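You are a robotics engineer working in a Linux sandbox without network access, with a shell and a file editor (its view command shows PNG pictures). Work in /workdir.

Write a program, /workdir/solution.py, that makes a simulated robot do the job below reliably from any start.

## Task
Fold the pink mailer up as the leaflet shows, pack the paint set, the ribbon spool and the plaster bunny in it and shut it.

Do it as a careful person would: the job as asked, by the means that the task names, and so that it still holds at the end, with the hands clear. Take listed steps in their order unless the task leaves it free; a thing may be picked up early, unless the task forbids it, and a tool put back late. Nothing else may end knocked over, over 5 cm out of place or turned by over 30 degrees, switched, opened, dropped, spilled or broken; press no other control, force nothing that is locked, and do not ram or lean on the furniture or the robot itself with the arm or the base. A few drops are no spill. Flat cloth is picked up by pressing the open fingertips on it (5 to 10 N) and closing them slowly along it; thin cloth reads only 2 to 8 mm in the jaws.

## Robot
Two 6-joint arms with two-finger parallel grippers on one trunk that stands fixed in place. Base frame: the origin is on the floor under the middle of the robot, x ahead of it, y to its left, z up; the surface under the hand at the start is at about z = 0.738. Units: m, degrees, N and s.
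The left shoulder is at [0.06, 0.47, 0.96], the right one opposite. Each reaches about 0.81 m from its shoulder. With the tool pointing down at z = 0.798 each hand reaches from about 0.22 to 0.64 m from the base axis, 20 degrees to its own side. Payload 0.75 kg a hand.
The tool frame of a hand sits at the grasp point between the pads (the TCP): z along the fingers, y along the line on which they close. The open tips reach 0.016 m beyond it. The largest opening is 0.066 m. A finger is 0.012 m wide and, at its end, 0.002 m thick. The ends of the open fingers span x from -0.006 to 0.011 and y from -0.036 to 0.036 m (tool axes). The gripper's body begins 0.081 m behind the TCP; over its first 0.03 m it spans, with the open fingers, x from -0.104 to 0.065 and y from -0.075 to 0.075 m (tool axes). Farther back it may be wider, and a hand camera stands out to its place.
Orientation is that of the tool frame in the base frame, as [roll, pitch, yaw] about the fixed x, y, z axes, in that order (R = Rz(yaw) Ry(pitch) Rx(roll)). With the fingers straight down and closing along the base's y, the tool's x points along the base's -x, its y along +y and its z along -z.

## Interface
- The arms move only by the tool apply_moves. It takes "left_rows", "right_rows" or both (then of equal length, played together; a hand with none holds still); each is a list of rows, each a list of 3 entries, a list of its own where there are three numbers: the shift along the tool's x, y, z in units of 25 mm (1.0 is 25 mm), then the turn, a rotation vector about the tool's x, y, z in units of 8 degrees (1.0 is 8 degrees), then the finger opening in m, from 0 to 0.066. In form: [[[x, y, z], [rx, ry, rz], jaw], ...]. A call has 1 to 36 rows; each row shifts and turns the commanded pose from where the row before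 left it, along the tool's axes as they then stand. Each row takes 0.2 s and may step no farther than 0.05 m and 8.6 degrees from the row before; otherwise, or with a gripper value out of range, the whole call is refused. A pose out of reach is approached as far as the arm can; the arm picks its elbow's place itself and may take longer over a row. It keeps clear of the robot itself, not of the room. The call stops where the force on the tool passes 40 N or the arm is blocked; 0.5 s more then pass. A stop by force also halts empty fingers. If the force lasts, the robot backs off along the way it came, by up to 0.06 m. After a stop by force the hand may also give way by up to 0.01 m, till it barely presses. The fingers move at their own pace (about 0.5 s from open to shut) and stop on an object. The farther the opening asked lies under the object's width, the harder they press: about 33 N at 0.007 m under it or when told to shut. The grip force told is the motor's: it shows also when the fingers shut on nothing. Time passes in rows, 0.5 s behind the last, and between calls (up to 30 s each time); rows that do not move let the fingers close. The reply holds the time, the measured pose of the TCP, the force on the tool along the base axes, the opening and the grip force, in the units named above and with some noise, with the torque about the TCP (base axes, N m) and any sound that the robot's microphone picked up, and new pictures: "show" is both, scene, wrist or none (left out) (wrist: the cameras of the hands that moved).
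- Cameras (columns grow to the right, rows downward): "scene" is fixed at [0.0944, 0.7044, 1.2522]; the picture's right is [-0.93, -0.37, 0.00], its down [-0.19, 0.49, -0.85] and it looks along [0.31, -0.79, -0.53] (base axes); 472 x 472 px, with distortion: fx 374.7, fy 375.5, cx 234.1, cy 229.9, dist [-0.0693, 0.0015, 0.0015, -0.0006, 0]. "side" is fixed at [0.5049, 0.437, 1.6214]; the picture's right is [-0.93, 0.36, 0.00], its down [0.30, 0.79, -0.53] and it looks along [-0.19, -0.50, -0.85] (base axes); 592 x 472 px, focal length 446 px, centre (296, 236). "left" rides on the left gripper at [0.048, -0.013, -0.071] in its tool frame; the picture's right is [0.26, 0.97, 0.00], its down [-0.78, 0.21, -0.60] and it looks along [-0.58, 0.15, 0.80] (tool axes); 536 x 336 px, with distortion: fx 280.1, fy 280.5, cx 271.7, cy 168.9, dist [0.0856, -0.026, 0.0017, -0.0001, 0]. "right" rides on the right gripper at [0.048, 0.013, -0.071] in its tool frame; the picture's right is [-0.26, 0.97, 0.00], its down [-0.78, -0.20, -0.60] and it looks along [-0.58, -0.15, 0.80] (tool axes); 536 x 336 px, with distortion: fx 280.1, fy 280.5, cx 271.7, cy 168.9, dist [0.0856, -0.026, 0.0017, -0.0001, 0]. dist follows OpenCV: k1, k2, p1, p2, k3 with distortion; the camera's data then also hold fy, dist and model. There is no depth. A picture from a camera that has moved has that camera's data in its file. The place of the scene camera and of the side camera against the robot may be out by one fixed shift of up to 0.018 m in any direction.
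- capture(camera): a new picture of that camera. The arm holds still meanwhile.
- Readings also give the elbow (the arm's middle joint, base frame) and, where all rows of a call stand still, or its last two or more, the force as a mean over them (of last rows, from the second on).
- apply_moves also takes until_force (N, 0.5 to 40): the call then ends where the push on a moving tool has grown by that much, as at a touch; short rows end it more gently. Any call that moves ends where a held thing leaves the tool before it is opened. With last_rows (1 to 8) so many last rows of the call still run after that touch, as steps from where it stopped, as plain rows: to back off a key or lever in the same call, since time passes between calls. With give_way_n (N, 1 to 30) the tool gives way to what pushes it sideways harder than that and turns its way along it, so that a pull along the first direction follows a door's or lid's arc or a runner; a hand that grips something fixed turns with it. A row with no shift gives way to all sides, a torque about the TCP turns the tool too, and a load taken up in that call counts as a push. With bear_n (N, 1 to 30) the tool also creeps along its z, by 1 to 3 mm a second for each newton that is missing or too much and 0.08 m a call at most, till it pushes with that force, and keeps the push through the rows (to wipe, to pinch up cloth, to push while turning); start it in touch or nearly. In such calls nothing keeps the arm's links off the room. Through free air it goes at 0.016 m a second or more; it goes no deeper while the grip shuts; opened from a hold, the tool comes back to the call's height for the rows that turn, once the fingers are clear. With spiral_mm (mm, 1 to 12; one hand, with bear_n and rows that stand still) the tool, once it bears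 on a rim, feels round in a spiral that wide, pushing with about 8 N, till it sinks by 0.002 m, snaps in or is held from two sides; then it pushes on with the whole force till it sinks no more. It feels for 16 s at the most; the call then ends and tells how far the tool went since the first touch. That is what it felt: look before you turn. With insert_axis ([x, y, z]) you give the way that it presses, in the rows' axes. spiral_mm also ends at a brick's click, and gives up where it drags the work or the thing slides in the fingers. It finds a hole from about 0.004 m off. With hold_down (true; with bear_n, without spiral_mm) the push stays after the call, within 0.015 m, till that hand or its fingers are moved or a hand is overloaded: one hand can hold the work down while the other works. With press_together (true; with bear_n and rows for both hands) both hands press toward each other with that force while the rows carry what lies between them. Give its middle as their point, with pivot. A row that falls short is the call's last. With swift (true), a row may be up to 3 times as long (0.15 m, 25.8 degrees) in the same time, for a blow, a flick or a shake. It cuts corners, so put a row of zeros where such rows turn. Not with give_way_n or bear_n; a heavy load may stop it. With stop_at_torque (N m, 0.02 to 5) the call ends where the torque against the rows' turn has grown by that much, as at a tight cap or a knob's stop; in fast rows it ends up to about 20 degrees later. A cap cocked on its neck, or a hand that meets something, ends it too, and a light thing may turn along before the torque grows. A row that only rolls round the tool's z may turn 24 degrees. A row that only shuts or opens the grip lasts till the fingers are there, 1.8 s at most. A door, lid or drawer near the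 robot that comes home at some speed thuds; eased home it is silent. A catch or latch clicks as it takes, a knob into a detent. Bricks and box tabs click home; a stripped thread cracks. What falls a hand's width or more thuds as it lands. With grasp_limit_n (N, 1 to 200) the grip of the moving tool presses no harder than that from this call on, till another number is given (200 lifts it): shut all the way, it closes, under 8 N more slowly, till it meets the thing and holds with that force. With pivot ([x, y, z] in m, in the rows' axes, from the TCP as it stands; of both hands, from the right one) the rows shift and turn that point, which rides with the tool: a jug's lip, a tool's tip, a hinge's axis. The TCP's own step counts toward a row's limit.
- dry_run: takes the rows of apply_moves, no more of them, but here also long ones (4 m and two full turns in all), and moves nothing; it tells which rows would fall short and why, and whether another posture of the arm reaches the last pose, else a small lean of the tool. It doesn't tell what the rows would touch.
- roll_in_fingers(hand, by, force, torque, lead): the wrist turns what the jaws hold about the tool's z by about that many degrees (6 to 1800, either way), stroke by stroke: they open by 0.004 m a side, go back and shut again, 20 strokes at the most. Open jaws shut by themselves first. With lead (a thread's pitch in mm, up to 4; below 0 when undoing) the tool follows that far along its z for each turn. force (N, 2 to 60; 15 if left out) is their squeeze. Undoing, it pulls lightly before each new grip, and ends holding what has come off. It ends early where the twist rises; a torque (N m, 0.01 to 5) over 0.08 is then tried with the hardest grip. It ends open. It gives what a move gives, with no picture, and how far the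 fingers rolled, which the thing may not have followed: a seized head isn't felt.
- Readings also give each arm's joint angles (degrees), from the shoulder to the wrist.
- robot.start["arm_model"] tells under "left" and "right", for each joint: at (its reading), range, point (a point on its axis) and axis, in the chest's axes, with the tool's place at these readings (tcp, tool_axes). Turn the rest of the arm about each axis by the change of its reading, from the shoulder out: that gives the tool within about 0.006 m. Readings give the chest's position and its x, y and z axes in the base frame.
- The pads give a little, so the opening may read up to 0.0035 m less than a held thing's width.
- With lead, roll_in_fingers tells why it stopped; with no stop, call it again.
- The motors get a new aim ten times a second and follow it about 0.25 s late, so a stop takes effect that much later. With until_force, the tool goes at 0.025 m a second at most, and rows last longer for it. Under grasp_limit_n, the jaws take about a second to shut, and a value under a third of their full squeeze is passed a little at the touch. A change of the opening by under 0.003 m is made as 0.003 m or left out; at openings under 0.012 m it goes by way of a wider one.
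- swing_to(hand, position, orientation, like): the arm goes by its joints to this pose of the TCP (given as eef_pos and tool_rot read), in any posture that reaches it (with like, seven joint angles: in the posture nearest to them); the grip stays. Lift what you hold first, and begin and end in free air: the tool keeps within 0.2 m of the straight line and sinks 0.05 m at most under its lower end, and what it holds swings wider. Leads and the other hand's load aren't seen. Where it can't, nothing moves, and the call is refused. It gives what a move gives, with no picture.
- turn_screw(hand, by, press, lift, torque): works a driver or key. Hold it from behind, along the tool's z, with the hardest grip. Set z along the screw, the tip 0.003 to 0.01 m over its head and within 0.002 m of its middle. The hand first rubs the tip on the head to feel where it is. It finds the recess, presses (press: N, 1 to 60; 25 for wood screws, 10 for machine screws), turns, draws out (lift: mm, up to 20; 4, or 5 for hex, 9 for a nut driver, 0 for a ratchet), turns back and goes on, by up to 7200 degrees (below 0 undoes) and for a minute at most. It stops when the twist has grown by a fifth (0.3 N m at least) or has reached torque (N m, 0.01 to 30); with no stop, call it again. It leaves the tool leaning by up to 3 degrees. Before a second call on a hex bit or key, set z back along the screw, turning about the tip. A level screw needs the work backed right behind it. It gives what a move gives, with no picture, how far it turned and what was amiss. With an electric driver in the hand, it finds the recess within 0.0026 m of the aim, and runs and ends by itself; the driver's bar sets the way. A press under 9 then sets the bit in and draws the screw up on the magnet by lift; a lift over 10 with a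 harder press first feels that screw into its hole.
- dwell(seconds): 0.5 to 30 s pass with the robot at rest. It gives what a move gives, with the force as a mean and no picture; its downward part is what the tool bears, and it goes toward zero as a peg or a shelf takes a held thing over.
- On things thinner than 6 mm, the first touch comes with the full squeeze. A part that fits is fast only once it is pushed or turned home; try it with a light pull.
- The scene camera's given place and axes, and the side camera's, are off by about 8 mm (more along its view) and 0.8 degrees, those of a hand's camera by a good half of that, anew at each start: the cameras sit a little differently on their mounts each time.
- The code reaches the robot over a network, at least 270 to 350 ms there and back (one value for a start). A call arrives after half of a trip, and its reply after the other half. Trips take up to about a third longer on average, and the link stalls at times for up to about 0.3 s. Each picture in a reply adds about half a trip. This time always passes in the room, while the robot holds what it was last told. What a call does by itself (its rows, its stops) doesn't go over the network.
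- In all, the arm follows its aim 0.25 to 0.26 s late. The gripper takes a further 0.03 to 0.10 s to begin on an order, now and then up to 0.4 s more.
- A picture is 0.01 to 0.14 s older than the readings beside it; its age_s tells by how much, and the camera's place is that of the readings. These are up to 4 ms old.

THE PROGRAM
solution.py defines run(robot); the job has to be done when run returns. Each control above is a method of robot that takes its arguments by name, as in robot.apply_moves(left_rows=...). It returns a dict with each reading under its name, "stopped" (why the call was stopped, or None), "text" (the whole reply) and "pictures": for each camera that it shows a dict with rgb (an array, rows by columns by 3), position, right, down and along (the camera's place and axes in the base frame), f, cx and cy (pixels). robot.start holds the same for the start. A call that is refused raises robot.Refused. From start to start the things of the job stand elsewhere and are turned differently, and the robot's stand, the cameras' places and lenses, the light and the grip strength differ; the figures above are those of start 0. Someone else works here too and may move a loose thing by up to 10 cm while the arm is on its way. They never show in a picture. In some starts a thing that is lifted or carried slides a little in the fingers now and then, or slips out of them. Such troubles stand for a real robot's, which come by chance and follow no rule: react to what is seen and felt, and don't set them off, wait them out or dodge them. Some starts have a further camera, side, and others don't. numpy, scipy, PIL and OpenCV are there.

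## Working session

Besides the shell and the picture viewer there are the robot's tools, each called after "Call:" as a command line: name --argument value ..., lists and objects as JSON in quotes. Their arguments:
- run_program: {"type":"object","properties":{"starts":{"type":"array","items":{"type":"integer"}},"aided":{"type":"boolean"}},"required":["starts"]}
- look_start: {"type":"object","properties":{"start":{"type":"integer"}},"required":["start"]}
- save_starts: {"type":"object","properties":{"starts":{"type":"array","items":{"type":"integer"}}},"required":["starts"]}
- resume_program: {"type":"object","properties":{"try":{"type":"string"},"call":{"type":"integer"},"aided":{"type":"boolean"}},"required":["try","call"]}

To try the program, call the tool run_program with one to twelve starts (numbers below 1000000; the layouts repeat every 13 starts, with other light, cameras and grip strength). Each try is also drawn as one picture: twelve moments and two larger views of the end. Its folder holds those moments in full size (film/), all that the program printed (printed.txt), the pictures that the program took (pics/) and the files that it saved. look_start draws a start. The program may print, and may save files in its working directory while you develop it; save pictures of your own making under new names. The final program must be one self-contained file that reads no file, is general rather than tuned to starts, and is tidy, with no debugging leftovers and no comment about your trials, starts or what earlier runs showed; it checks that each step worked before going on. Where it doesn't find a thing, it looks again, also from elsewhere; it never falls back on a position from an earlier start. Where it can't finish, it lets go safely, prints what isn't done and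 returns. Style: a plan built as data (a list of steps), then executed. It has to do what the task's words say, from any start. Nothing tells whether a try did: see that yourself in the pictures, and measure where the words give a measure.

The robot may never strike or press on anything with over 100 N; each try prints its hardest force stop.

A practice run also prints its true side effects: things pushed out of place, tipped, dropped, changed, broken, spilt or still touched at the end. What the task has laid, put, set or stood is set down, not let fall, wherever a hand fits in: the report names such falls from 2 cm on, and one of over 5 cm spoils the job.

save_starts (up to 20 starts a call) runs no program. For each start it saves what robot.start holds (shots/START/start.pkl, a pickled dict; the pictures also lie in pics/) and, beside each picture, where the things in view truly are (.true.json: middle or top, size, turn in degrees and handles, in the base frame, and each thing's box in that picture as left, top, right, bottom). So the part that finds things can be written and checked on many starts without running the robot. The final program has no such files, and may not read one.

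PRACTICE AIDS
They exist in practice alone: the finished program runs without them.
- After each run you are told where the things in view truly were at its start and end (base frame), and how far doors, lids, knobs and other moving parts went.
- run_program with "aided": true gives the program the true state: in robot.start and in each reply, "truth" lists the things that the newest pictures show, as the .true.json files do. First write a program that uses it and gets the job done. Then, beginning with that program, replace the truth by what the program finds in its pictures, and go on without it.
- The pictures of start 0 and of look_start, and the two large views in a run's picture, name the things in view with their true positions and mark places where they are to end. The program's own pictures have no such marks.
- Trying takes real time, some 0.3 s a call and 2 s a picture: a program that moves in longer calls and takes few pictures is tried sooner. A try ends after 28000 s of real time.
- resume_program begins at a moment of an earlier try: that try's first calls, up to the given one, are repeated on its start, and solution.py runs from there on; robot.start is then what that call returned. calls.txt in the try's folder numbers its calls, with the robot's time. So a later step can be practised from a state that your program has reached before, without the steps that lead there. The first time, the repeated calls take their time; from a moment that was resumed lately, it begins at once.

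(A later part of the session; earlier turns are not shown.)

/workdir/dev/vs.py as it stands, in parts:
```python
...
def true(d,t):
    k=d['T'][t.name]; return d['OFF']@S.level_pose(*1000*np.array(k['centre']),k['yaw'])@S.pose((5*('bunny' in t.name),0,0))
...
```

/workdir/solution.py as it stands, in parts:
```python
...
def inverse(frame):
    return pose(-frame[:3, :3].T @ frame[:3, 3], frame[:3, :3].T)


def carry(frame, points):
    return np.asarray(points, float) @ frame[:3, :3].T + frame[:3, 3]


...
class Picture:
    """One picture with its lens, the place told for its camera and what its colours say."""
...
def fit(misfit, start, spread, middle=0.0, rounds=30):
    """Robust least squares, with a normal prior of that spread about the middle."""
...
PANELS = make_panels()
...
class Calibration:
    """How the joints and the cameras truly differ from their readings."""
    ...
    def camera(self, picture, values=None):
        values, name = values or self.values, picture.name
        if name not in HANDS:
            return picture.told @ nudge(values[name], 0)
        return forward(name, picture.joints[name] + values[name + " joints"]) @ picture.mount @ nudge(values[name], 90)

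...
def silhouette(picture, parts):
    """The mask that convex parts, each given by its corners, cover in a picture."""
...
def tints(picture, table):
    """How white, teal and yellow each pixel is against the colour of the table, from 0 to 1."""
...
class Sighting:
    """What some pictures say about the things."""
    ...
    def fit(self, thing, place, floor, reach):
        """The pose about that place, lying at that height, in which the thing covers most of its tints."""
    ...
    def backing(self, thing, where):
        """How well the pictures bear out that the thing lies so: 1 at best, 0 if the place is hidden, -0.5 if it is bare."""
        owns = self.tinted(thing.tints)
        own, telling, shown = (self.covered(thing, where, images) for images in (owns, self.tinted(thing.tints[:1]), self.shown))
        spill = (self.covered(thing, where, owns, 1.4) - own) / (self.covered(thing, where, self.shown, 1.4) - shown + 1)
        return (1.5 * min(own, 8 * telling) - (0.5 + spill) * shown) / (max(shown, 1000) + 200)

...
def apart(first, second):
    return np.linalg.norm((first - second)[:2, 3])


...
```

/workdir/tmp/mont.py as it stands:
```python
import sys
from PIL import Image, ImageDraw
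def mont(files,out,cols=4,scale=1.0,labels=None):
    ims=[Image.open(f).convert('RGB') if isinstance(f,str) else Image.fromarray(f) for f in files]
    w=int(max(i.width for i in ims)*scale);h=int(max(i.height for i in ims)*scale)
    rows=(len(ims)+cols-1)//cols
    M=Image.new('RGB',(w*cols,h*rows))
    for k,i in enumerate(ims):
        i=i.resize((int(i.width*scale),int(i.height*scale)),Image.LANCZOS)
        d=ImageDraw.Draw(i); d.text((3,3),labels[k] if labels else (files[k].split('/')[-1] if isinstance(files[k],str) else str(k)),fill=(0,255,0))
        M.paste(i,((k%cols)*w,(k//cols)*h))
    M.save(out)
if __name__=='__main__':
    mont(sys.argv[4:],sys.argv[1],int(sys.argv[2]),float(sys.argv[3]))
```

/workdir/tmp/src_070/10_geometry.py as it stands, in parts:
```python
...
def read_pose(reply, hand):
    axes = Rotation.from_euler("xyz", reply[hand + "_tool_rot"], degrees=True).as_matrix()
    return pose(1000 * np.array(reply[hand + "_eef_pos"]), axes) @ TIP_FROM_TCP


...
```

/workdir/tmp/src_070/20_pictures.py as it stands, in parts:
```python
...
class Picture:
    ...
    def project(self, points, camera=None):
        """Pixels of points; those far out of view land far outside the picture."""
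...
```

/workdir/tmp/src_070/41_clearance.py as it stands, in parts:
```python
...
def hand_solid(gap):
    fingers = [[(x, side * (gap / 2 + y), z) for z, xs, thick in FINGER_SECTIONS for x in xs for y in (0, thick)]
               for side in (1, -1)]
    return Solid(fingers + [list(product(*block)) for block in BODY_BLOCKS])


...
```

```bash
cd /workdir && ls runs/0{67,69,70}_*/shot_in* | wc -l; cat > dev/vc.py <<'E'
"""vc.py out files: contents pictures with tints, true and fitted silhouettes"""
import sys,pickle,numpy as np,cv2; sys.path[:0]=['/workdir','/workdir/dev']
import solution as S
from vs import true
def load(f):
    d=pickle.load(open(f,'rb')); C=S.Calibration(); C.values=d['values']; p=S.Picture('right',d['P'][0][1],d['reading']); p.camera=C.camera(p); return d,p
def inside(d):
    return [t for t in S.THINGS if t.name in d['T'] and np.abs(S.carry(S.inverse(d['frame']),true(d,t)[:3,3])[:2]).max()<90]
if __name__=='__main__':
    rows=[]
    for f in sys.argv[2:]:
        d,p=load(f); z=d['frame'][2,3]; s=S.Sighting([p],z); t=s.tints[0]; a=p.rgb.copy()
        b=np.uint8(np.clip(t['white'][...,None]*[255,255,255]+t['teal'][...,None]*[0,200,200]+t['yellow'][...,None]*[230,200,0]+(~p.dark)[...,None]*[50,0,0],0,255))
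        for th in inside(d):
            w=true(d,th); e=s.fit(th,w[:2,3],z+3,8); u,v,_=S.carry(S.inverse(d['frame'])@e,th.points).T
            print(f[5:],th.name[-5:],f'b{s.backing(th,e):.2f} true b{s.backing(th,w):.2f} e{S.apart(e,w):.0f} u{u.min():.0f}..{u.max():.0f} v{np.abs(v).max():.0f}')
            for ww,c in ((w,(255,0,255)),(e,(0,255,0))):
                m=S.silhouette(p,[S.carry(ww,q) for q in th.parts]); cv2.drawContours(b,cv2.findContours(m,cv2.RETR_LIST,cv2.CHAIN_APPROX_NONE)[0],-1,c,1)
        rows.append(cv2.resize(np.vstack([a,b]),None,fx=.7,fy=.7,interpolation=cv2.INTER_AREA))
    n=4; rows+=[0*rows[0]]*(-len(rows)%n if len(rows)>n else 0)
    cv2.imwrite(sys.argv[1],np.vstack([np.hstack(rows[i:i+n]) for i in range(0,len(rows),n)])[...,::-1])
E
python3 dev/vc.py tmp/v.png runs/070_start19/shot_in2_883.pkl runs/070_start32/shot_in2_866.pkl runs/070_start45/shot_in2_771.pkl runs/070_start34/shot_in2_748.pkl
```

```text
94
070_start19/shot_in2_883.pkl t set b0.68 true b0.65 e1 u-35..46 v53
070_start19/shot_in2_883.pkl spool b0.40 true b0.39 e6 u-30..18 v71
070_start19/shot_in2_883.pkl bunny b0.41 true b0.34 e2 u-14..39 v27
070_start32/shot_in2_866.pkl t set b0.70 true b0.69 e0 u-34..47 v57
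070_start32/shot_in2_866.pkl spool b0.58 true b0.57 e1 u-27..21 v79
070_start32/shot_in2_866.pkl bunny b0.28 true b0.26 e14 u-11..40 v23
070_start45/shot_in2_771.pkl t set b0.67 true b0.64 e1 u-37..44 v64
070_start45/shot_in2_771.pkl spool b0.59 true b0.57 e2 u-30..18 v73
070_start45/shot_in2_771.pkl bunny b0.00 true b0.19 e24 u-15..34 v50
070_start34/shot_in2_748.pkl t set b0.24 true b0.38 e25 u-34..41 v60
070_start34/shot_in2_748.pkl spool b0.66 true b0.63 e1 u-26..22 v74
070_start34/shot_in2_748.pkl bunny b0.65 true b0.63 e3 u-3..51 v20
```

View /workdir/tmp/v.png

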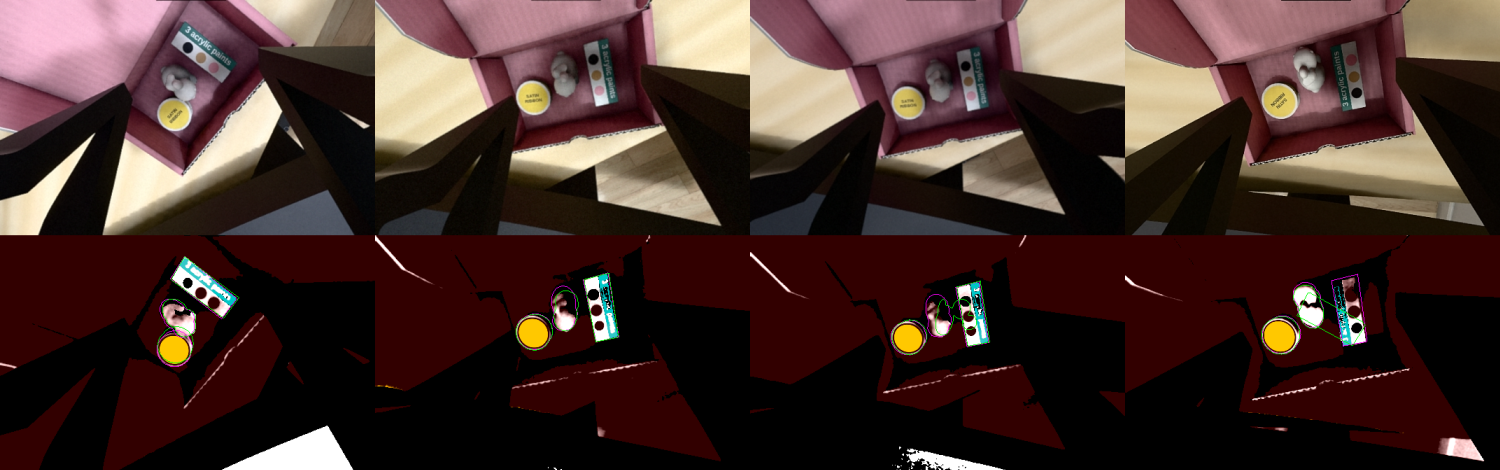

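```bash
cd /workdir && cat dev/tr.py; cat src/20_pictures.py; python3 - <<'E'
import pickle,numpy as np,sys
sys.path.insert(0,'/workdir'); import solution as S
for r,n in (('19',1030),('32',1075),('45',870)):
    L=pickle.load(open(f'runs/070_start{r}/log.pkl','rb'))
    for e in L:
        if n-3<=e['n']<=n+1:
            p=e['rep']; print(r,e['n'],e['call'],p['right_eef_pos'],p['right_tool_rot'],p['right_contact_force'],np.round(p['right_joint angles']),p['right_elbow'],p['left_eef_pos'])
E
```

```text
import pickle,numpy as np,glob,sys
sys.path.insert(0,'/workdir'); import solution as S
def show(d,a,b,h,names):
    L=pickle.load(open(f'/workdir/runs/{d}/log.pkl','rb')); st=pickle.load(open(f'/workdir/runs/{d}/state_2.pkl','rb')); C=S.Calibration(); C.values=st['values']
    for e in L:
        if a<=e['n']<=b and e['call']!='capture':
            r=e['rep']; T=C.true_pose(h,S.read_joints(r,h)); A=C.true_pose(h,e['arms'][h][0])
            print(e['n'],[w for w in e['where'] if w not in('follow','move','send')][-1],T[:3,3],'e',(T-A)[:3,3],'g',round(1000*r[h+'_finger_gap']),r[h+'_contact_force'],*[(1000*np.array(t['centre'])).round().astype(int) for t in r.get('truth',[]) if t['name'] in names])
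    print(T[:3,:3].round(2).tolist(),st['B'][2,3],st['OFF'][:3,3])
if __name__=='__main__': show(sys.argv[1],int(sys.argv[2]),int(sys.argv[3]),sys.argv[4],sys.argv[5:])

# ---------------------------------------------------------------- pictures

class Picture:
    """One picture with its lens, the place told for its camera and what its colours say."""

    def __init__(self, name, data, reading):
        self.name, self.rgb = name, np.asarray(data["rgb"])
        self.size = np.array(self.rgb.shape[1::-1])
        self.focal = np.array([data["f"], data.get("fy", data["f"])])
        self.centre = np.array([data["cx"], data["cy"]])
        self.dist = np.array(data.get("dist", np.zeros(5)), float)
        left, _, right = np.linalg.svd(np.column_stack([data["right"], data["down"], data["along"]]))
        self.told = pose(1000 * np.asarray(data["position"]), left @ right)
        self.camera = self.told
        self.joints = {hand: read_joints(reading, hand) for hand in HANDS}
        self.gaps = {hand: 1000 * reading[hand + "_finger_gap"] for hand in HANDS}
        self.mount = inverse(read_pose(reading, name)) @ self.told if name in HANDS else None
        self.smooth = cv2.GaussianBlur(self.rgb.astype(np.float32), (0, 0), 0.8)
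        self.light = self.smooth.max(2)
        self.pinkness = self.smooth @ np.float32([1, -2, 1])
        self.dark = self.light < 0.33 * np.percentile(self.light, 90)
        self.pink = (self.pinkness > 0.16 * (self.light + 10)) & ~self.dark
        solid = cv2.morphologyEx(self.dark.astype(np.uint8), cv2.MORPH_OPEN, np.ones((7, 7)))
        self.hidden = cv2.dilate(solid, np.ones((11, 11))) > 0

    def project(self, points, camera=None):
        """Pixels of points; those far out of view land far outside the picture."""
        local = carry(inverse(self.camera if camera is None else camera), points)
        depth = np.maximum(local[..., 2], np.hypot(local[..., 0], local[..., 1]) / 1.7 + 1e-6)
        x, y = local[..., 0] / depth, local[..., 1] / depth
        k1, k2, p1, p2, k3 = self.dist
        r = x * x + y * y
        gain = 1 + r * (k1 + r * (k2 + r * k3))
        bent = np.stack([x * gain + 2 * p1 * x * y + p2 * (r + 2 * x * x),
                         y * gain + 2 * p2 * x * y + p1 * (r + 2 * y * y)], -1)
        return bent * self.focal + self.centre

    def rays(self, pixels):
        lens = np.array([[self.focal[0], 0, self.centre[0]], [0, self.focal[1], self.centre[1]], [0, 0, 1]])
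        flat = cv2.undistortPoints(np.array(pixels, float).reshape(-1, 1, 2), lens, self.dist)[:, 0]
        return unit(np.c_[flat, np.ones(len(flat))]) @ self.camera[:3, :3].T

    def on_level(self, pixels, height):
        rays = self.rays(pixels)
        return self.camera[:3, 3] + rays * ((height - self.camera[2, 3]) / rays[:, 2:])

    def shows(self, pixels, rim=6):
        return np.all((pixels > rim) & (pixels < self.size - 1 - rim), -1)


def sample(image, pixels):
    return ndimage.map_coordinates(np.asarray(image, np.float32), [pixels[..., 1], pixels[..., 0]],
                                   order=1, mode="nearest")


def mask_edge(mask, skip):
    """Pixels on the edge of a mask and their outward normals."""
    rows, columns = np.nonzero(mask & ~ndimage.binary_erosion(mask, border_value=1) & ~skip)
    down, right = np.gradient(cv2.GaussianBlur(mask.astype(np.float32), (0, 0), 2))
    return np.c_[columns, rows].astype(float), -unit(np.c_[right[rows, columns], down[rows, columns]])


def edge_offsets(image, pixels, normals):
    """How far along each normal the image steps down, and by how much it does."""
    profile = sample(image, pixels[:, None] + normals[:, None] * np.linspace(-4, 4, 17)[:, None])
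    high, low = profile[:, :3].mean(1), profile[:, -3:].mean(1)
    share = np.clip((profile - low[:, None]) / np.maximum(high - low, 1e-3)[:, None], 0, 1)
    return (share.mean(1) - 0.5) * 8.5, high - low


def fit(misfit, start, spread, middle=0.0, rounds=30):
    """Robust least squares, with a normal prior of that spread about the middle."""
    def residuals(x):
        r = misfit(x)
        return np.r_[np.sign(r) * np.sqrt(np.log1p(r * r)), (x - middle) / spread]

    start = np.asarray(start, float)
    found = optimize.least_squares(lambda d: residuals(start + d), 0 * start, x_scale=spread,
                                   max_nfev=rounds, ftol=1e-5)
    return start + found.x


def nudge(six, depth):
    """A small shift and turn of a camera about the point that far ahead of it."""
    return pose(six[:3]) @ turn_about(depth * Z, six[3:])
Traceback (most recent call last):
  File "<stdin>", line 7, in <module>
KeyError: 'right_eef_pos'
```

```bash
cd /workdir && python3 - <<'E'
import pickle,numpy as np,sys
sys.path.insert(0,'/workdir'); import solution as S
for r,n in (('19',1030),('32',1075),('45',870)):
    L=pickle.load(open(f'runs/070_start{r}/log.pkl','rb'))
    for e in L:
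        if n-3<=e['n']<=n and 'right_eef_pos' in e['rep']:
            p=e['rep']; print(r,e['n'],e['call'],p['right_eef_pos'],p['right_tool_rot'],p['right_contact_force'],np.round(p['right_joint angles']),p['right_elbow'],p['left_eef_pos'],p['left_contact_force'])
L=pickle.load(open(f'runs/070_start19/log.pkl','rb'))
names=set()
for e in L:
    for t in e['rep'].get('truth',[]):
        if 'pink' not in t['name'] and t['name'] not in names: names.add(t['name']); print({k:v for k,v in t.items() if k in('name','centre','size','yaw')})
E
python3 dev/tr.py 070_start19 730 772 right 'plaster bunny'
```

```text
19 1028 apply_moves [0.5665, -0.3308, 0.9841] [-175.1, -21.6, 84.5] [-39.7, 7.3, -1.3] [  7.  35.   0.  56.  22.  90. 102.] [0.2788, -0.443, 1.1721] [0.3653, 0.287, 0.993] [7.7, -2.8, 2.0]
19 1030 apply_moves [0.5671, -0.3274, 0.9839] [-175.6, -21.6, 86.1] [6.6, 0.4, 1.7] [  8.  35.   0.  55.  22.  90. 100.] [0.2799, -0.4412, 1.171] [0.3665, 0.2863, 0.993] [6.1, -2.4, 2.4]
32 1073 apply_moves [0.3695, -0.3653, 0.9749] [179.8, -20.9, 147.9] [8.8, 2.2, -0.7] [ 10.   6.   0. 102.  14.  88.  40.] [0.1478, -0.4539, 1.252] [0.3666, 0.2877, 0.9893] [7.2, -2.7, 1.4]
32 1075 apply_moves [0.5673, -0.3277, 0.9769] [-175.3, -21.9, 85.1] [-4.0, -0.2, -1.2] [  7.  35.   0.  56.  22.  88. 101.] [0.2799, -0.4422, 1.171] [0.3676, 0.2874, 0.9896] [2.7, -1.1, 2.6]
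45 868 apply_moves [0.5268, -0.3686, 0.9902] [179.1, -19.7, -151.9] [-18.1, -3.2, -4.0] [ 14.  42.   0.  41.  -4. 116. -15.] [0.2991, -0.4109, 1.142] [0.3679, 0.2856, 0.9916] [7.9, -3.4, 1.0]
45 870 apply_moves [0.4586, -0.4552, 0.9075] [-160.2, 15.3, 99.8] [-9.2, -0.1, -0.7] [  9.  26.   0.  86. -14.  88.  95.] [0.2431, -0.4401, 1.2032] [0.3677, 0.2854, 0.9918] [0.0, 0.0, -0.9]
{'name': 'paint set', 'centre': [0.623, -0.117, 0.753], 'size': [0.08, 0.03, 0.022], 'yaw': -123.0}
{'name': 'ribbon spool', 'centre': [0.567, -0.076, 0.752], 'size': [0.048, 0.048, 0.02], 'yaw': -126.0}
{'name': 'plaster bunny', 'centre': [0.688, -0.164, 0.772], 'size': [0.058, 0.037, 0.059], 'yaw': -36.0}
{'name': 'packing tray', 'centre': [0.627, -0.12, 0.743], 'size': [0.12, 0.26, 0.012], 'yaw': -126.0}
{'name': 'leaflet', 'centre': [0.654, 0.398, 0.87], 'size': [0.42, 0.193, 0.265], 'yaw': -54.0}
733 travel [ 633.6 -222.6  818.6] e [-1.1  2.2 -5.1] g 64 [-12.6, -4.3, 1.8] [ 687 -164  772]
735 travel [ 639.3 -171.4  786.8] e [-2.   2.3 -5.7] g 64 [1.9, 0.7, 3.2] [ 687 -164  772]
737 take [ 699.  -162.8  798.8] e [-1.6  1.  -7.3] g 64 [-14.2, -8.6, 2.7] [ 687 -164  772]
738 lower [ 700.7 -161.7  795.1] e [-0.5  2.5 -4. ] g 64 [-7.9, -4.8, 3.7] [ 687 -164  772]
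739 lower [ 697.8 -164.6  782.4] e [-3.4  0.5 -9.7] g 64 [-3.0, -1.6, 3.6] [ 687 -164  772]
740 lower [ 700.7 -163.4  779.1] e [-1.5  1.4 -6. ] g 64 [-13.2, -7.4, 3.0] [ 687 -164  772]
741 lower [ 701.3 -163.8  773.5] e [-0.8  1.1 -4.6] g 64 [-10.6, -7.1, 4.6] [ 687 -164  772]
742 lower [ 700.6 -164.3  765.5] e [-1.3  0.7 -5.6] g 64 [-10.7, -7.4, 4.8] [ 687 -164  772]
743 lower [ 700.4 -164.9  757.6] e [-1.5 -0.1 -6.5] g 64 [-11.6, -7.3, 4.7] [ 687 -164  772]
744 lower [ 701.1 -163.6  752.5] e [-0.9  0.8 -5.1] g 64 [-8.7, -6.3, 5.5] [ 687 -164  772]
745 lower [ 700.3 -164.1  748.4] e [-1.5  0.4 -7.2] g 64 [-10.6, -8.2, 4.9] [ 687 -164  772]
746 take [ 701.2 -164.   749. ] e [-0.6  0.5 -6.6] g 35 [-7.3, -5.0, 4.2] [ 686 -161  773]
747 take [ 696.1 -164.4  760.5] e [ -4.5  -0.5 -15.7] g 35 [14.4, 9.4, -8.1] [ 681 -161  785]
748 travel [ 626.8 -114.   762.5] e [ -5.2   0.8 -13.6] g 35 [11.7, 8.4, -6.9] [ 613 -116  787]
749 lower [ 629.4 -113.   762.7] e [-3.6  2.1 -6.4] g 35 [-11.0, -4.1, 4.0] [ 615 -115  787]
750 lower [ 631.1 -113.7  755.2] e [-2.9  2.1 -6.9] g 35 [-9.8, -4.2, 4.3] [ 617 -116  779]
751 lower [ 632.4 -115.   749.6] e [-1.9  1.2 -6.5] g 35 [-11.5, -5.2, 4.9] [ 618 -117  774]
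752 put [ 633.7 -117.   749.6] e [-0.7 -0.7 -6.4] g 43 [-7.7, -5.3, 3.1] [ 617 -119  772]
753 put [ 632.4 -116.1  831.3] e [-1.9  0.2 -9.7] g 43 [-0.4, 0.9, -5.4] [ 617 -119  772]
754 travel [ 568.1 -143.2  839.5] e [-1.7  2.2 -4.7] g 66 [-13.9, -9.9, -0.3] [ 617 -119  772]
756 travel [ 598.6 -131.4  813.6] e [-9.8 -8.1 -6.4] g 60 [-10.9, -7.5, 0.0] [ 617 -119  772]
757 travel [ 606.6 -122.8  812.2] e [-1.8  0.5 -7.8] g 60 [-0.9, -1.0, 2.6] [ 617 -119  772]
759 take [ 624.4 -118.9  797.2] e [-2.2  1.3 -7.1] g 60 [-16.1, -9.8, 0.8] [ 617 -119  772]
760 lower [ 628.1 -116.8  795.5] e [ 0.7  3.9 -1.8] g 60 [1.3, 0.8, 3.7] [ 617 -119  772]
761 lower [ 625.1 -121.2  782. ] e [-1.7  0.5 -8.4] g 60 [-5.9, -4.5, 3.4] [ 617 -119  772]
762 lower [ 626.7 -121.2  776.8] e [-0.6  0.1 -6.5] g 60 [-15.1, -10.4, 2.5] [ 617 -119  772]
763 lower [ 627.7 -120.6  769.9] e [ 0.4  0.2 -6.5] g 60 [-14.4, -10.5, 2.4] [ 617 -119  772]
764 lower [ 625.8 -120.3  762.8] e [-1.   0.4 -6.6] g 60 [2.6, 0.3, 3.0] [ 617 -119  772]
765 lower [ 626.9 -119.5  756.6] e [-0.2  1.1 -5.8] g 60 [-13.5, -11.0, 3.1] [ 617 -119  772]
766 lower [ 626.  -120.2  747.7] e [-1.   0.7 -7.6] g 60 [-1.0, -2.1, 2.0] [ 617 -119  772]
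767 take [ 623.9 -121.9  743.8] e [ -3.1  -1.  -11.5] g 35 [-14.2, -11.1, 2.5] [ 616 -120  772]
768 take [ 622.5 -118.5  759.6] e [ -4.    1.7 -14.7] g 35 [0.9, 0.7, -7.0] [ 615 -117  788]
769 travel [360.5  36.1 838.8] e [-0.9  0.8 -3.5] g 0 [-4.7, -11.6, 1.1] [ 594 -117  772]
770 loosen [360.8  36.6 838.5] e [-0.6  1.3 -3.8] g 0 [-5.2, -12.7, 1.2] [ 594 -117  772]
771 loosen [360.3  38.9 835.4] e [-0.5  2.3 -3.1] g 14 [-5.5, -9.9, 0.2] [ 594 -117  772]
772 draw_back [340.9  31.1 878.9] e [-1.  -0.1 -7.4] g 14 [5.1, 12.4, -2.2] [ 594 -117  772]
[[0.86, 0.35, 0.36], [0.32, -0.94, 0.15], [0.39, -0.02, -0.92]] 737.6651738445389 [ 3.3 -0.2  0.2]
```

```bash
cd /workdir && python3 dev/tr.py 070_start19 1022 1032 right; python3 dev/tr.py 070_start45 864 872 right; cat dev/forces.py; python3 - <<'E'
import pickle,numpy as np,sys,glob
sys.path.insert(0,'/workdir'); import solution as S
R=[]
for f in glob.glob('runs/0[67][079]_*/log.pkl'):
    if f[5:8] not in('067','069','070'): continue
    for e in pickle.load(open(f,'rb')):
        p=e['rep']
        if 'travel' in e.get('where',[]) and 'right_eef_pos' in p:
            for h in S.HANDS:
                if p[h+'_eef_pos'][2]>0.85: R.append((np.linalg.norm(p[h+'_contact_force']),f[5:16],e['n'],h,p[h+'_eef_pos'],p[h+'_contact_force'],np.round(p[h+'_joint angles']).tolist()))
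R.sort(key=lambda r:-r[0])
for r in R[:14]: print(round(r[0]),*r[1:])
print(len(R),np.percentile([r[0] for r in R],[50,90,99]))
E
```

```text
1022 travel [422.5 -75.7 914.7] e [-2.1  3.2 -1.8] g 64 [-5.8, -6.1, -0.5]
1024 travel [ 556.2 -219.6  914.2] e [-1.5 -0.1 -2.3] g 64 [-12.9, -6.4, -1.6]
1026 travel [ 365.3 -363.   966.3] e [-2.2  2.7  0.3] g 64 [8.5, 1.7, -0.9]
1028 travel [ 568.5 -323.8  967.6] e [-15.   28.3   1.6] g 64 [-39.7, 7.3, -1.3]
1030 travel [ 569.  -320.4  967.3] e [  27.8 -106.1   17.9] g 64 [6.6, 0.4, 1.7]
1031 travel [ 518.7 -241.1  976. ] e [ 82.9 -83.9  10. ] g 64 [10.6, 4.4, 1.1]
1032 travel [ 450.4 -167.1  975.7] e [14.6 -9.9  9.7] g 64 [9.3, 7.1, 0.3]
[[0.94, 0.15, 0.29], [0.1, -0.98, 0.16], [0.31, -0.12, -0.94]] 737.6651738445389 [ 3.3 -0.2  0.2]
865 travel [ 327.  -489.5  862.8] e [3.1 4.6 4.2] g 66 [0.8, 0.1, 2.7]
866 travel [ 322.9 -492.9  857.2] e [-0.9  1.1 -1.4] g 66 [1.0, 0.3, 4.3]
868 travel [ 522.4 -373.9  974.8] e [-1.7 -0.3 -2.6] g 66 [-18.1, -3.2, -4.0]
870 travel [ 457.1 -459.7  892. ] e [57.5 72.6 33.4] g 66 [-9.2, -0.1, -0.7]
871 travel [ 495.  -170.2  971.9] e [-3.   3.3 11. ] g 66 [-10.9, -7.6, -3.1]
[[-0.72, -0.69, -0.03], [-0.69, 0.72, -0.04], [0.05, -0.01, -1.0]] 749.0618513633079 [ 3.3 -0.3 -0.4]
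"""forces.py runs..: largest force readings per step and hand"""
import sys,glob,pickle,numpy as np,collections
R=collections.defaultdict(dict)
for run in sys.argv[1:]:
  for d in sorted(glob.glob(f'/workdir/runs/{run}_*')):
    for e in pickle.load(open(d+'/log.pkl','rb')):
        w=e['where']; step=next((x for x in('lock_tabs','lift_back_wall','crease_back_wall','raise_front_wall','fold_ear','raise_side_wall','roll_side_wall','fold_flap','fold_wing','raise_lid','shut_lid','take','put') if x in w),'other')
        for h in('left','right'):
            if h+'_contact_force' in e['rep']:
                k=d.split('/')[-1].replace('_start','/'); R[step,h[0]][k]=max(R[step,h[0]].get(k,0),np.linalg.norm(e['rep'][h+'_contact_force']))
for k,v in R.items():
    s=sorted(v.items(),key=lambda x:-x[1])
    if s[0][1]>20: print(*k,'median %.0f'%np.median(list(v.values())),*[f'{a}:{b:.0f}' for a,b in s[:6]])
40 070_start19 1028 right [0.5665, -0.3308, 0.9841] [-39.7, 7.3, -1.3] [7.0, 35.0, 0.0, 56.0, 22.0, 90.0, 102.0]
31 070_start45 993 right [0.5758, -0.3439, 0.9987] [-30.3, 3.4, -2.4] [6.0, 33.0, 0.0, 56.0, 21.0, 88.0, 110.0]
22 069_start15 763 right [0.3395, 0.0426, 0.9328] [13.0, 18.3, 1.4] [56.0, 45.0, 0.0, 47.0, 16.0, 80.0, 113.0]
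22 067_start14 863 right [0.353, 0.0403, 0.9347] [11.4, 18.5, 2.4] [56.0, 44.0, 0.0, 47.0, 14.0, 79.0, 123.0]
22 069_start16 703 right [0.3187, 0.0539, 0.8569] [-9.6, -19.6, -1.2] [64.0, 59.0, 0.0, 33.0, -1.0, 89.0, 130.0]
22 070_start28 745 right [0.3152, 0.0614, 0.8519] [-8.4, -19.9, -0.4] [65.0, 60.0, 0.0, 30.0, -2.0, 89.0, 134.0]
22 067_start16 758 right [0.3137, 0.0549, 0.8545] [-9.4, -19.3, -1.6] [65.0, 58.0, 0.0, 35.0, -1.0, 88.0, 128.0]
21 069_start24 45 right [0.5598, -0.2084, 0.9589] [-17.6, -11.2, -4.9] [29.0, 51.0, 0.0, 28.0, -3.0, 101.0, -63.0]
21 067_start11 780 right [0.3521, 0.0513, 0.9326] [11.8, 17.5, 1.6] [55.0, 44.0, 0.0, 50.0, 17.0, 74.0, 123.0]
21 067_start15 904 right [0.3203, 0.052, 0.8528] [-8.0, -19.5, -1.1] [64.0, 57.0, 0.0, 37.0, -2.0, 86.0, 134.0]
21 067_start14 913 right [0.3581, 0.0283, 0.8603] [-10.5, -18.2, -1.8] [60.0, 58.0, 0.0, 35.0, -2.0, 89.0, 40.0]
21 069_start15 703 right [0.3126, 0.0585, 0.8545] [-8.9, -19.1, -0.5] [65.0, 58.0, 0.0, 36.0, -2.0, 87.0, 134.0]
21 069_start14 738 right [0.3467, 0.0343, 0.8613] [-9.2, -18.8, -2.1] [61.0, 57.0, 0.0, 35.0, -2.0, 89.0, -141.0]
21 067_start19 814 right [0.6212, -0.1846, 0.8585] [-18.6, -9.3, -0.7] [27.0, 60.0, 0.0, 30.0, -1.0, 78.0, 10.0]
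6878 [ 8.4 10.6 19.4]
```

View /workdir/runs/070_start19/film.png

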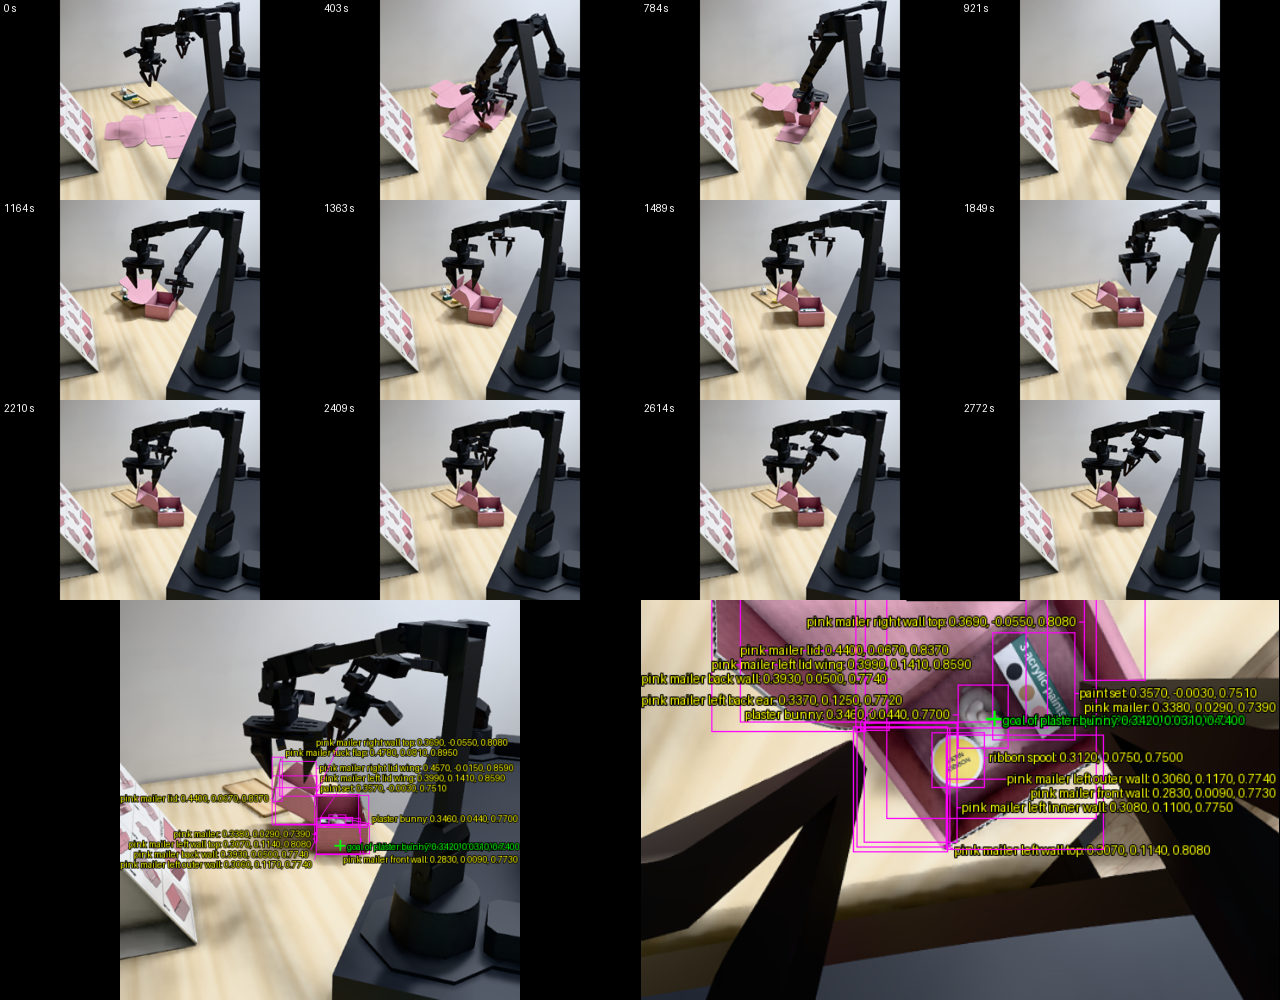

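```bash
cd /workdir && ls runs/070_start19/pics | sed -n '1,6p;$p'; grep -n -E '^ *(102[5-9]|4[0-7]) ' runs/070_start19/calls.txt | cut -c1-150; ls runs/070_start19/pics | wc -l; ls shots | tr '\n' ' '
```

```text
000_left.json
000_left.png
000_right.json
000_right.png
000_scene.json
000_scene.png
998_right.png
40:40 84.1 s capture
41:41 87.1 s apply_moves
42:42 87.4 s capture
43:43 90.8 s apply_moves
44:44 91.1 s capture
45:45 95.0 s apply_moves
46:46 95.3 s capture
47:47 99.1 s apply_moves
1025:1025 2479.4 s capture
1026:1026 2494.2 s apply_moves
1027:1027 2494.5 s capture
1028:1028 2511.5 s apply_moves
1029:1029 2511.9 s capture
672
0 1 10 100 101 102 103 104 105 106 107 108 109 11 110 111 112 12 123456 13 14 15 16 17 18 19 2 3 4 5 5000 500000 5001 6 7 77777 8 9 900001 999999 
```

```bash
cd /workdir && python3 tmp/mont.py tmp/v.png 3 0.8 runs/070_start19/pics/000_side.png runs/070_start19/pics/000_scene.png runs/070_start19/pics/1029_right.png runs/070_start19/pics/1027_right.png runs/070_start19/pics/042_right.png runs/070_start19/pics/044_right.png
```

```text
Traceback (most recent call last):
  File "/workdir/tmp/mont.py", line 14, in <module>
    mont(sys.argv[4:],sys.argv[1],int(sys.argv[2]),float(sys.argv[3]))
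    ~~~~^^^^^^^^^^^^^^^^^^^^^^^^^^^^^^^^^^^^^^^^^^^^^^^^^^^^^^^^^^^^^^
  File "/workdir/tmp/mont.py", line 4, in mont
    ims=[Image.open(f).convert('RGB') if isinstance(f,str) else Image.fromarray(f) for f in files]
         ~~~~~~~~~~^^^
FileNotFoundError: [Errno 2] No such file or directory: 'runs/070_start19/pics/1029_right.png'
```

View /workdir/tmp/v.png

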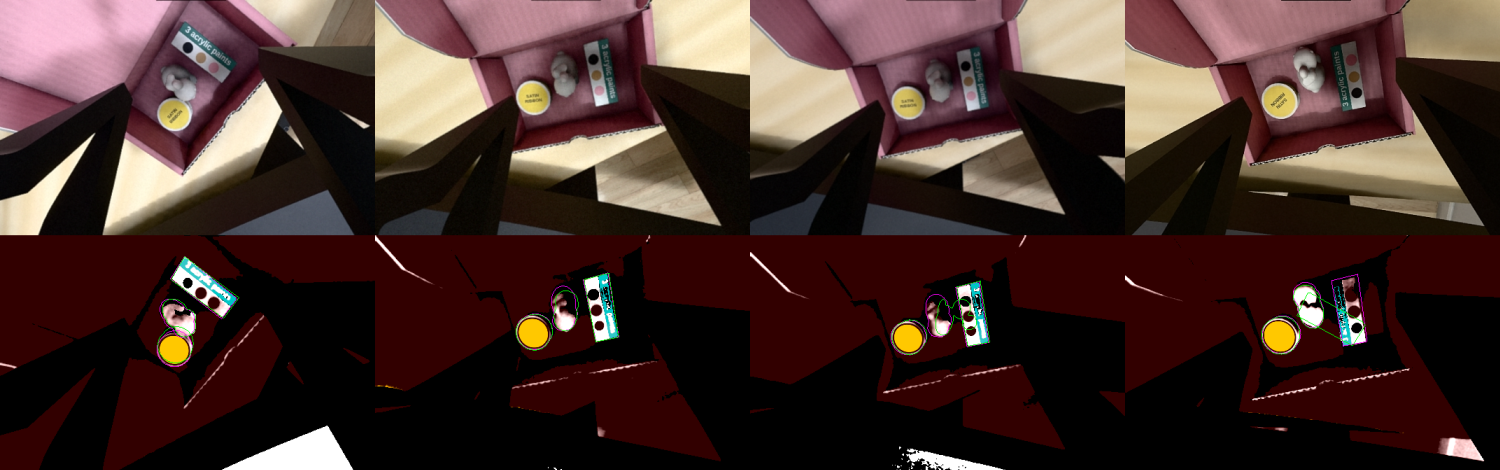

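```bash
cd /workdir && ls runs/070_start19/pics | grep -E '^(102[0-9]|04[0-9]).*png' | tr '\n' ' '; P=runs/070_start19/pics; python3 tmp/mont.py tmp/v2.png 3 0.8 $P/000_side.png $P/000_scene.png $(ls $P/102[5-9]_right.png $P/04[0-4]_right.png)
```

```text
040_right.png 042_right.png 048_scene.png 049_left.png 1021_scene.png 1022_left.png 1023_right.png 1024_scene.png 1026_right.png 1028_right.png 
```

View /workdir/tmp/v2.png

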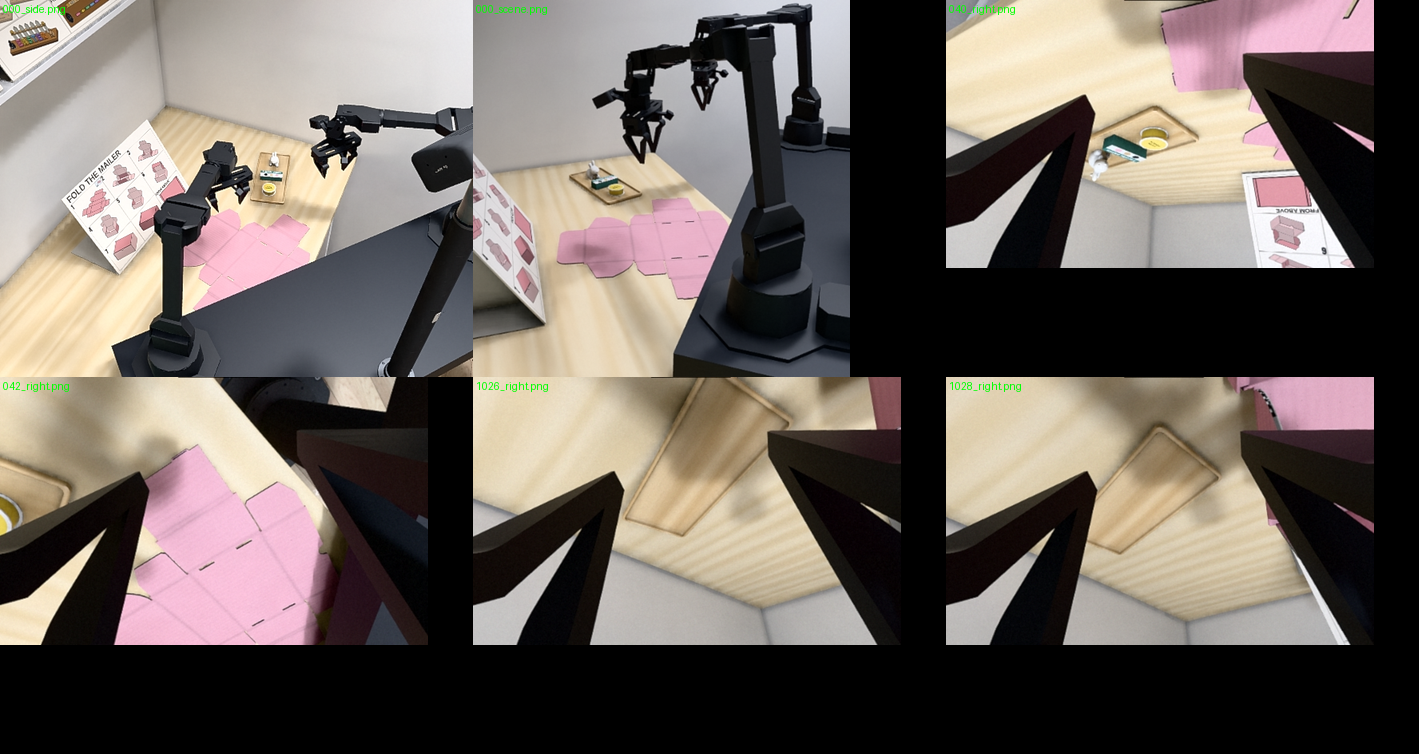

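```bash
cd /workdir && cat > dev/walls.py <<'E'
import pickle,numpy as np,sys,glob,cv2
sys.path.insert(0,'/workdir'); import solution as S
tiles=[]; c=6.
G=np.stack(np.meshgrid(np.arange(1200,-100,-c),np.arange(900,-900,-c),indexing='ij'),-1)
px=lambda p:np.int32(np.c_[(900-p[:,1])/c,(1200-p[:,0])/c])
for k in range(13):
    st=pickle.load(open(f'shots/{k}/start.pkl','rb')); p=S.Picture('side',st['pictures']['side'],st)
    q=p.project(np.insert(G,2,740,axis=2)).astype(np.float32); im=cv2.remap(p.rgb,q[...,0],q[...,1],cv2.INTER_LINEAR)
    for d in glob.glob('runs/0[67][790]_*'):
        if d[5:8] in sys.argv[1:] and int(d.split('start')[1])%13==k:
            L=pickle.load(open(d+'/log.pkl','rb'))
            for sel,col in ((lambda w:'find_things' not in w,(255,0,0)),(lambda w:'find_things' in w,(0,0,255))):
                P=np.vstack([S.carry(S.read_pose(e['rep'],h),S.hand_solid(66).points[:80]) for e in L if 'left_eef_pos' in e['rep'] and sel(e['where']) for h in S.HANDS])
                cv2.polylines(im,[cv2.convexHull(px(P))],True,col,1)
    cv2.putText(im,str(k),(5,20),0,.7,(0,255,0),2); tiles.append(im)
tiles+=[0*im]*2
cv2.imwrite('tmp/v.png',np.vstack([np.hstack(tiles[i:i+5]) for i in range(0,15,5)])[...,::-1])
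E
python3 dev/walls.py 067 069 070
```

```text
(no output)
```

View /workdir/tmp/v.png

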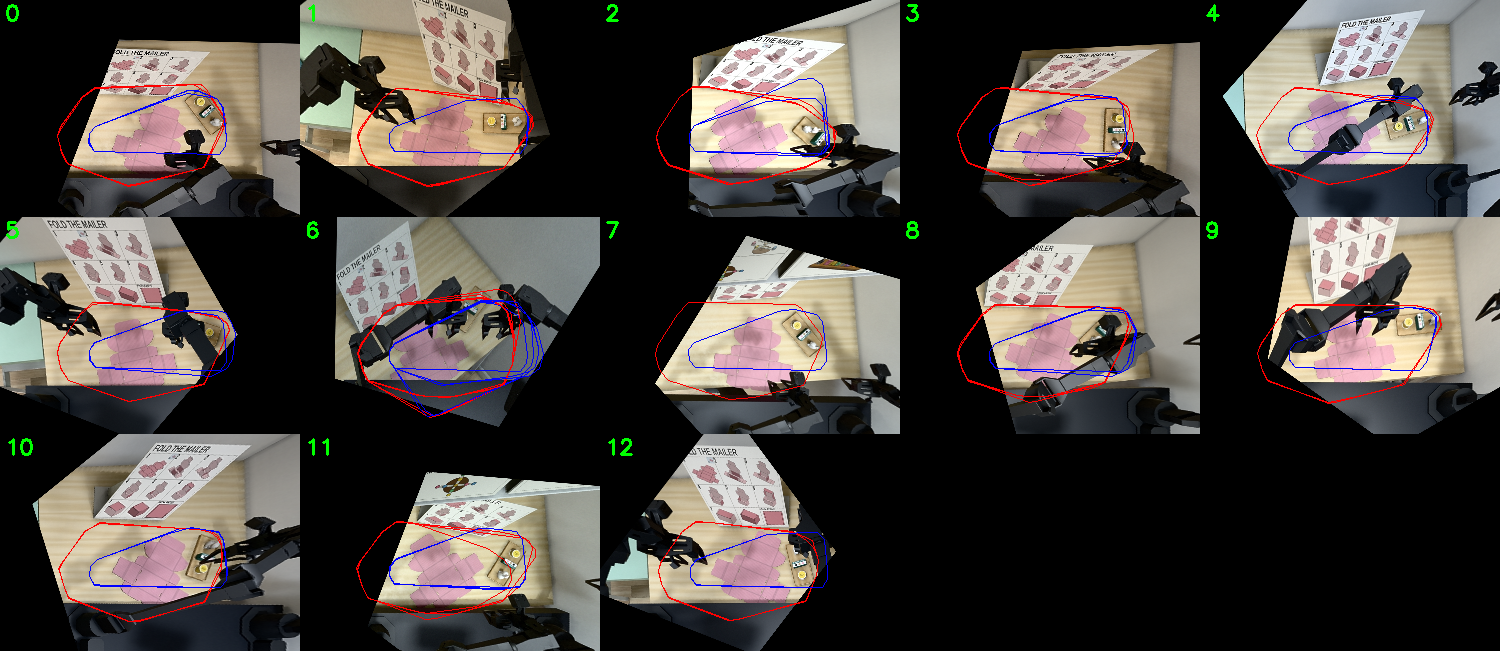

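```bash
cd /workdir; cat > tmp/g.py <<'E'
import sys,glob,numpy as np,cv2; sys.path[:0]=['/workdir','/workdir/dev']
import solution as S; from vc import *
from multiprocessing import Pool
def one(f):
    d,p=load(f)
    if not d['T'] or d['OFF'] is None: return
    g=np.log(p.smooth+8)@np.float32([-.5,1,-.5]); g2=np.log(p.smooth+8)@np.float32([-1,1,0])
    fl=S.silhouette(p,[S.carry(d['frame'],S.PANELS['floor'].corners*(.9,.85,1))])>0
    ms={t.name[-5:]:S.silhouette(p,[S.carry(true(d,t),q*.85) for q in t.parts])>0 for t in inside(d)}
    al=cv2.dilate(np.uint8(sum(ms.values())),np.ones((21,21)))>0
    return f[5:],[[np.percentile(x[fl&~al],[50,97]),np.percentile(x[fl],25),*[np.percentile(x[m],[15,50]) for m in ms.values()]] for x in (g,g2)],np.percentile(p.light[fl&~al],10)/np.percentile(p.light,90)
R=[r for r in Pool(2).map(one,sorted(glob.glob('runs/0[67][079]_*/shot_in*.pkl'))) if r]
np.set_printoptions(precision=2)
for f,v,l in R:
    if len(v[0])==5: print(f[:12],*[' '.join(str(np.int32(100*(x-k[1]))) for x in (k[0],*k[2:]))+' |' for k in v],round(l,2))
E
python3 tmp/g.py
```

```text
067_start10/ [ 6 12] [27 36] [37 58] [17 30] | [ 6 18] [33 52] [38 39] [22 45] | 0.21
067_start13/ [0 3] [21 23] [41 43] [20 21] | [0 6] [31 38] [25 26] [32 35] | 0.37
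067_start14/ [ 1 13] [32 36] [44 62] [23 31] | [ 0 18] [46 58] [36 38] [30 45] | 0.23
067_start15/ [0 3] [22 28] [43 46] [20 22] | [2 7] [34 50] [27 28] [31 36] | 0.39
067_start18/ [ 0 12] [30 32] [42 64] [29 31] | [ 0 21] [40 54] [37 39] [46 50] | 0.24
067_start25/ [1 3] [21 27] [38 42] [17 21] | [2 6] [31 47] [27 27] [25 34] | 0.4
069_start14/ [ 3 10] [24 31] [41 54] [18 27] | [ 4 14] [29 45] [34 35] [25 41] | 0.21
069_start15/ [0 3] [22 29] [43 46] [21 22] | [2 7] [35 51] [28 28] [32 37] | 0.37
069_start16/ [ 3 10] [23 32] [35 51] [25 28] | [ 4 14] [22 47] [34 35] [37 43] | 0.27
069_start17/ [2 8] [23 29] [41 50] [21 25] | [ 3 14] [28 43] [34 34] [31 41] | 0.26
069_start20/ [0 2] [18 22] [36 40] [19 21] | [0 3] [28 36] [23 23] [28 31] | 0.43
069_start21/ [0 2] [20 24] [38 44] [20 21] | [1 4] [28 43] [23 23] [30 32] | 0.43
069_start22/ [ 5 11] [25 34] [45 56] [20 28] | [ 7 18] [30 49] [38 39] [28 43] | 0.28
069_start23/ [3 7] [22 27] [40 50] [21 25] | [ 5 13] [24 40] [33 34] [30 41] | 0.27
069_start26/ [0 3] [22 24] [42 45] [21 22] | [2 7] [33 39] [27 27] [34 36] | 0.33
069_start31/ [0 4] [22 28] [43 46] [21 22] | [1 6] [33 49] [26 26] [32 36] | 0.37
070_start19/ [ 3 17] [32 37] [54 65] [31 34] | [ 3 23] [42 56] [41 43] [42 47] | 0.2
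070_start24/ [4 9] [23 30] [43 53] [26 28] | [ 8 19] [24 49] [39 40] [42 48] | 0.24
070_start27/ [2 9] [25 32] [38 49] [20 26] | [ 4 18] [32 52] [39 40] [31 45] | 0.22
070_start28/ [0 2] [20 28] [38 40] [19 21] | [1 5] [31 48] [25 26] [29 33] | 0.39
070_start29/ [ 5 14] [21 38] [37 62] [29 34] | [ 8 22] [27 56] [43 44] [44 53] | 0.27
070_start30/ [0 3] [20 23] [40 43] [19 21] | [2 6] [28 38] [28 29] [30 34] | 0.39
070_start32/ [ 8 19] [36 42] [56 68] [30 35] | [12 31] [48 65] [51 53] [41 51] | 0.18
070_start34/ [ 4 10] [22 29] [44 56] [26 29] | [ 9 20] [23 47] [40 41] [41 49] | 0.25
070_start35/ [ 6 13] [30 39] [51 62] [28 33] | [10 24] [37 57] [47 47] [41 53] | 0.25
070_start38/ [0 3] [20 25] [38 41] [18 20] | [1 5] [30 43] [25 26] [27 33] | 0.35
070_start39/ [0 3] [20 23] [42 47] [19 20] | [1 6] [32 38] [32 34] [31 35] | 0.4
070_start45/ [ 9 19] [35 40] [55 67] [28 34] | [11 27] [44 58] [46 48] [36 45] | 0.2
```

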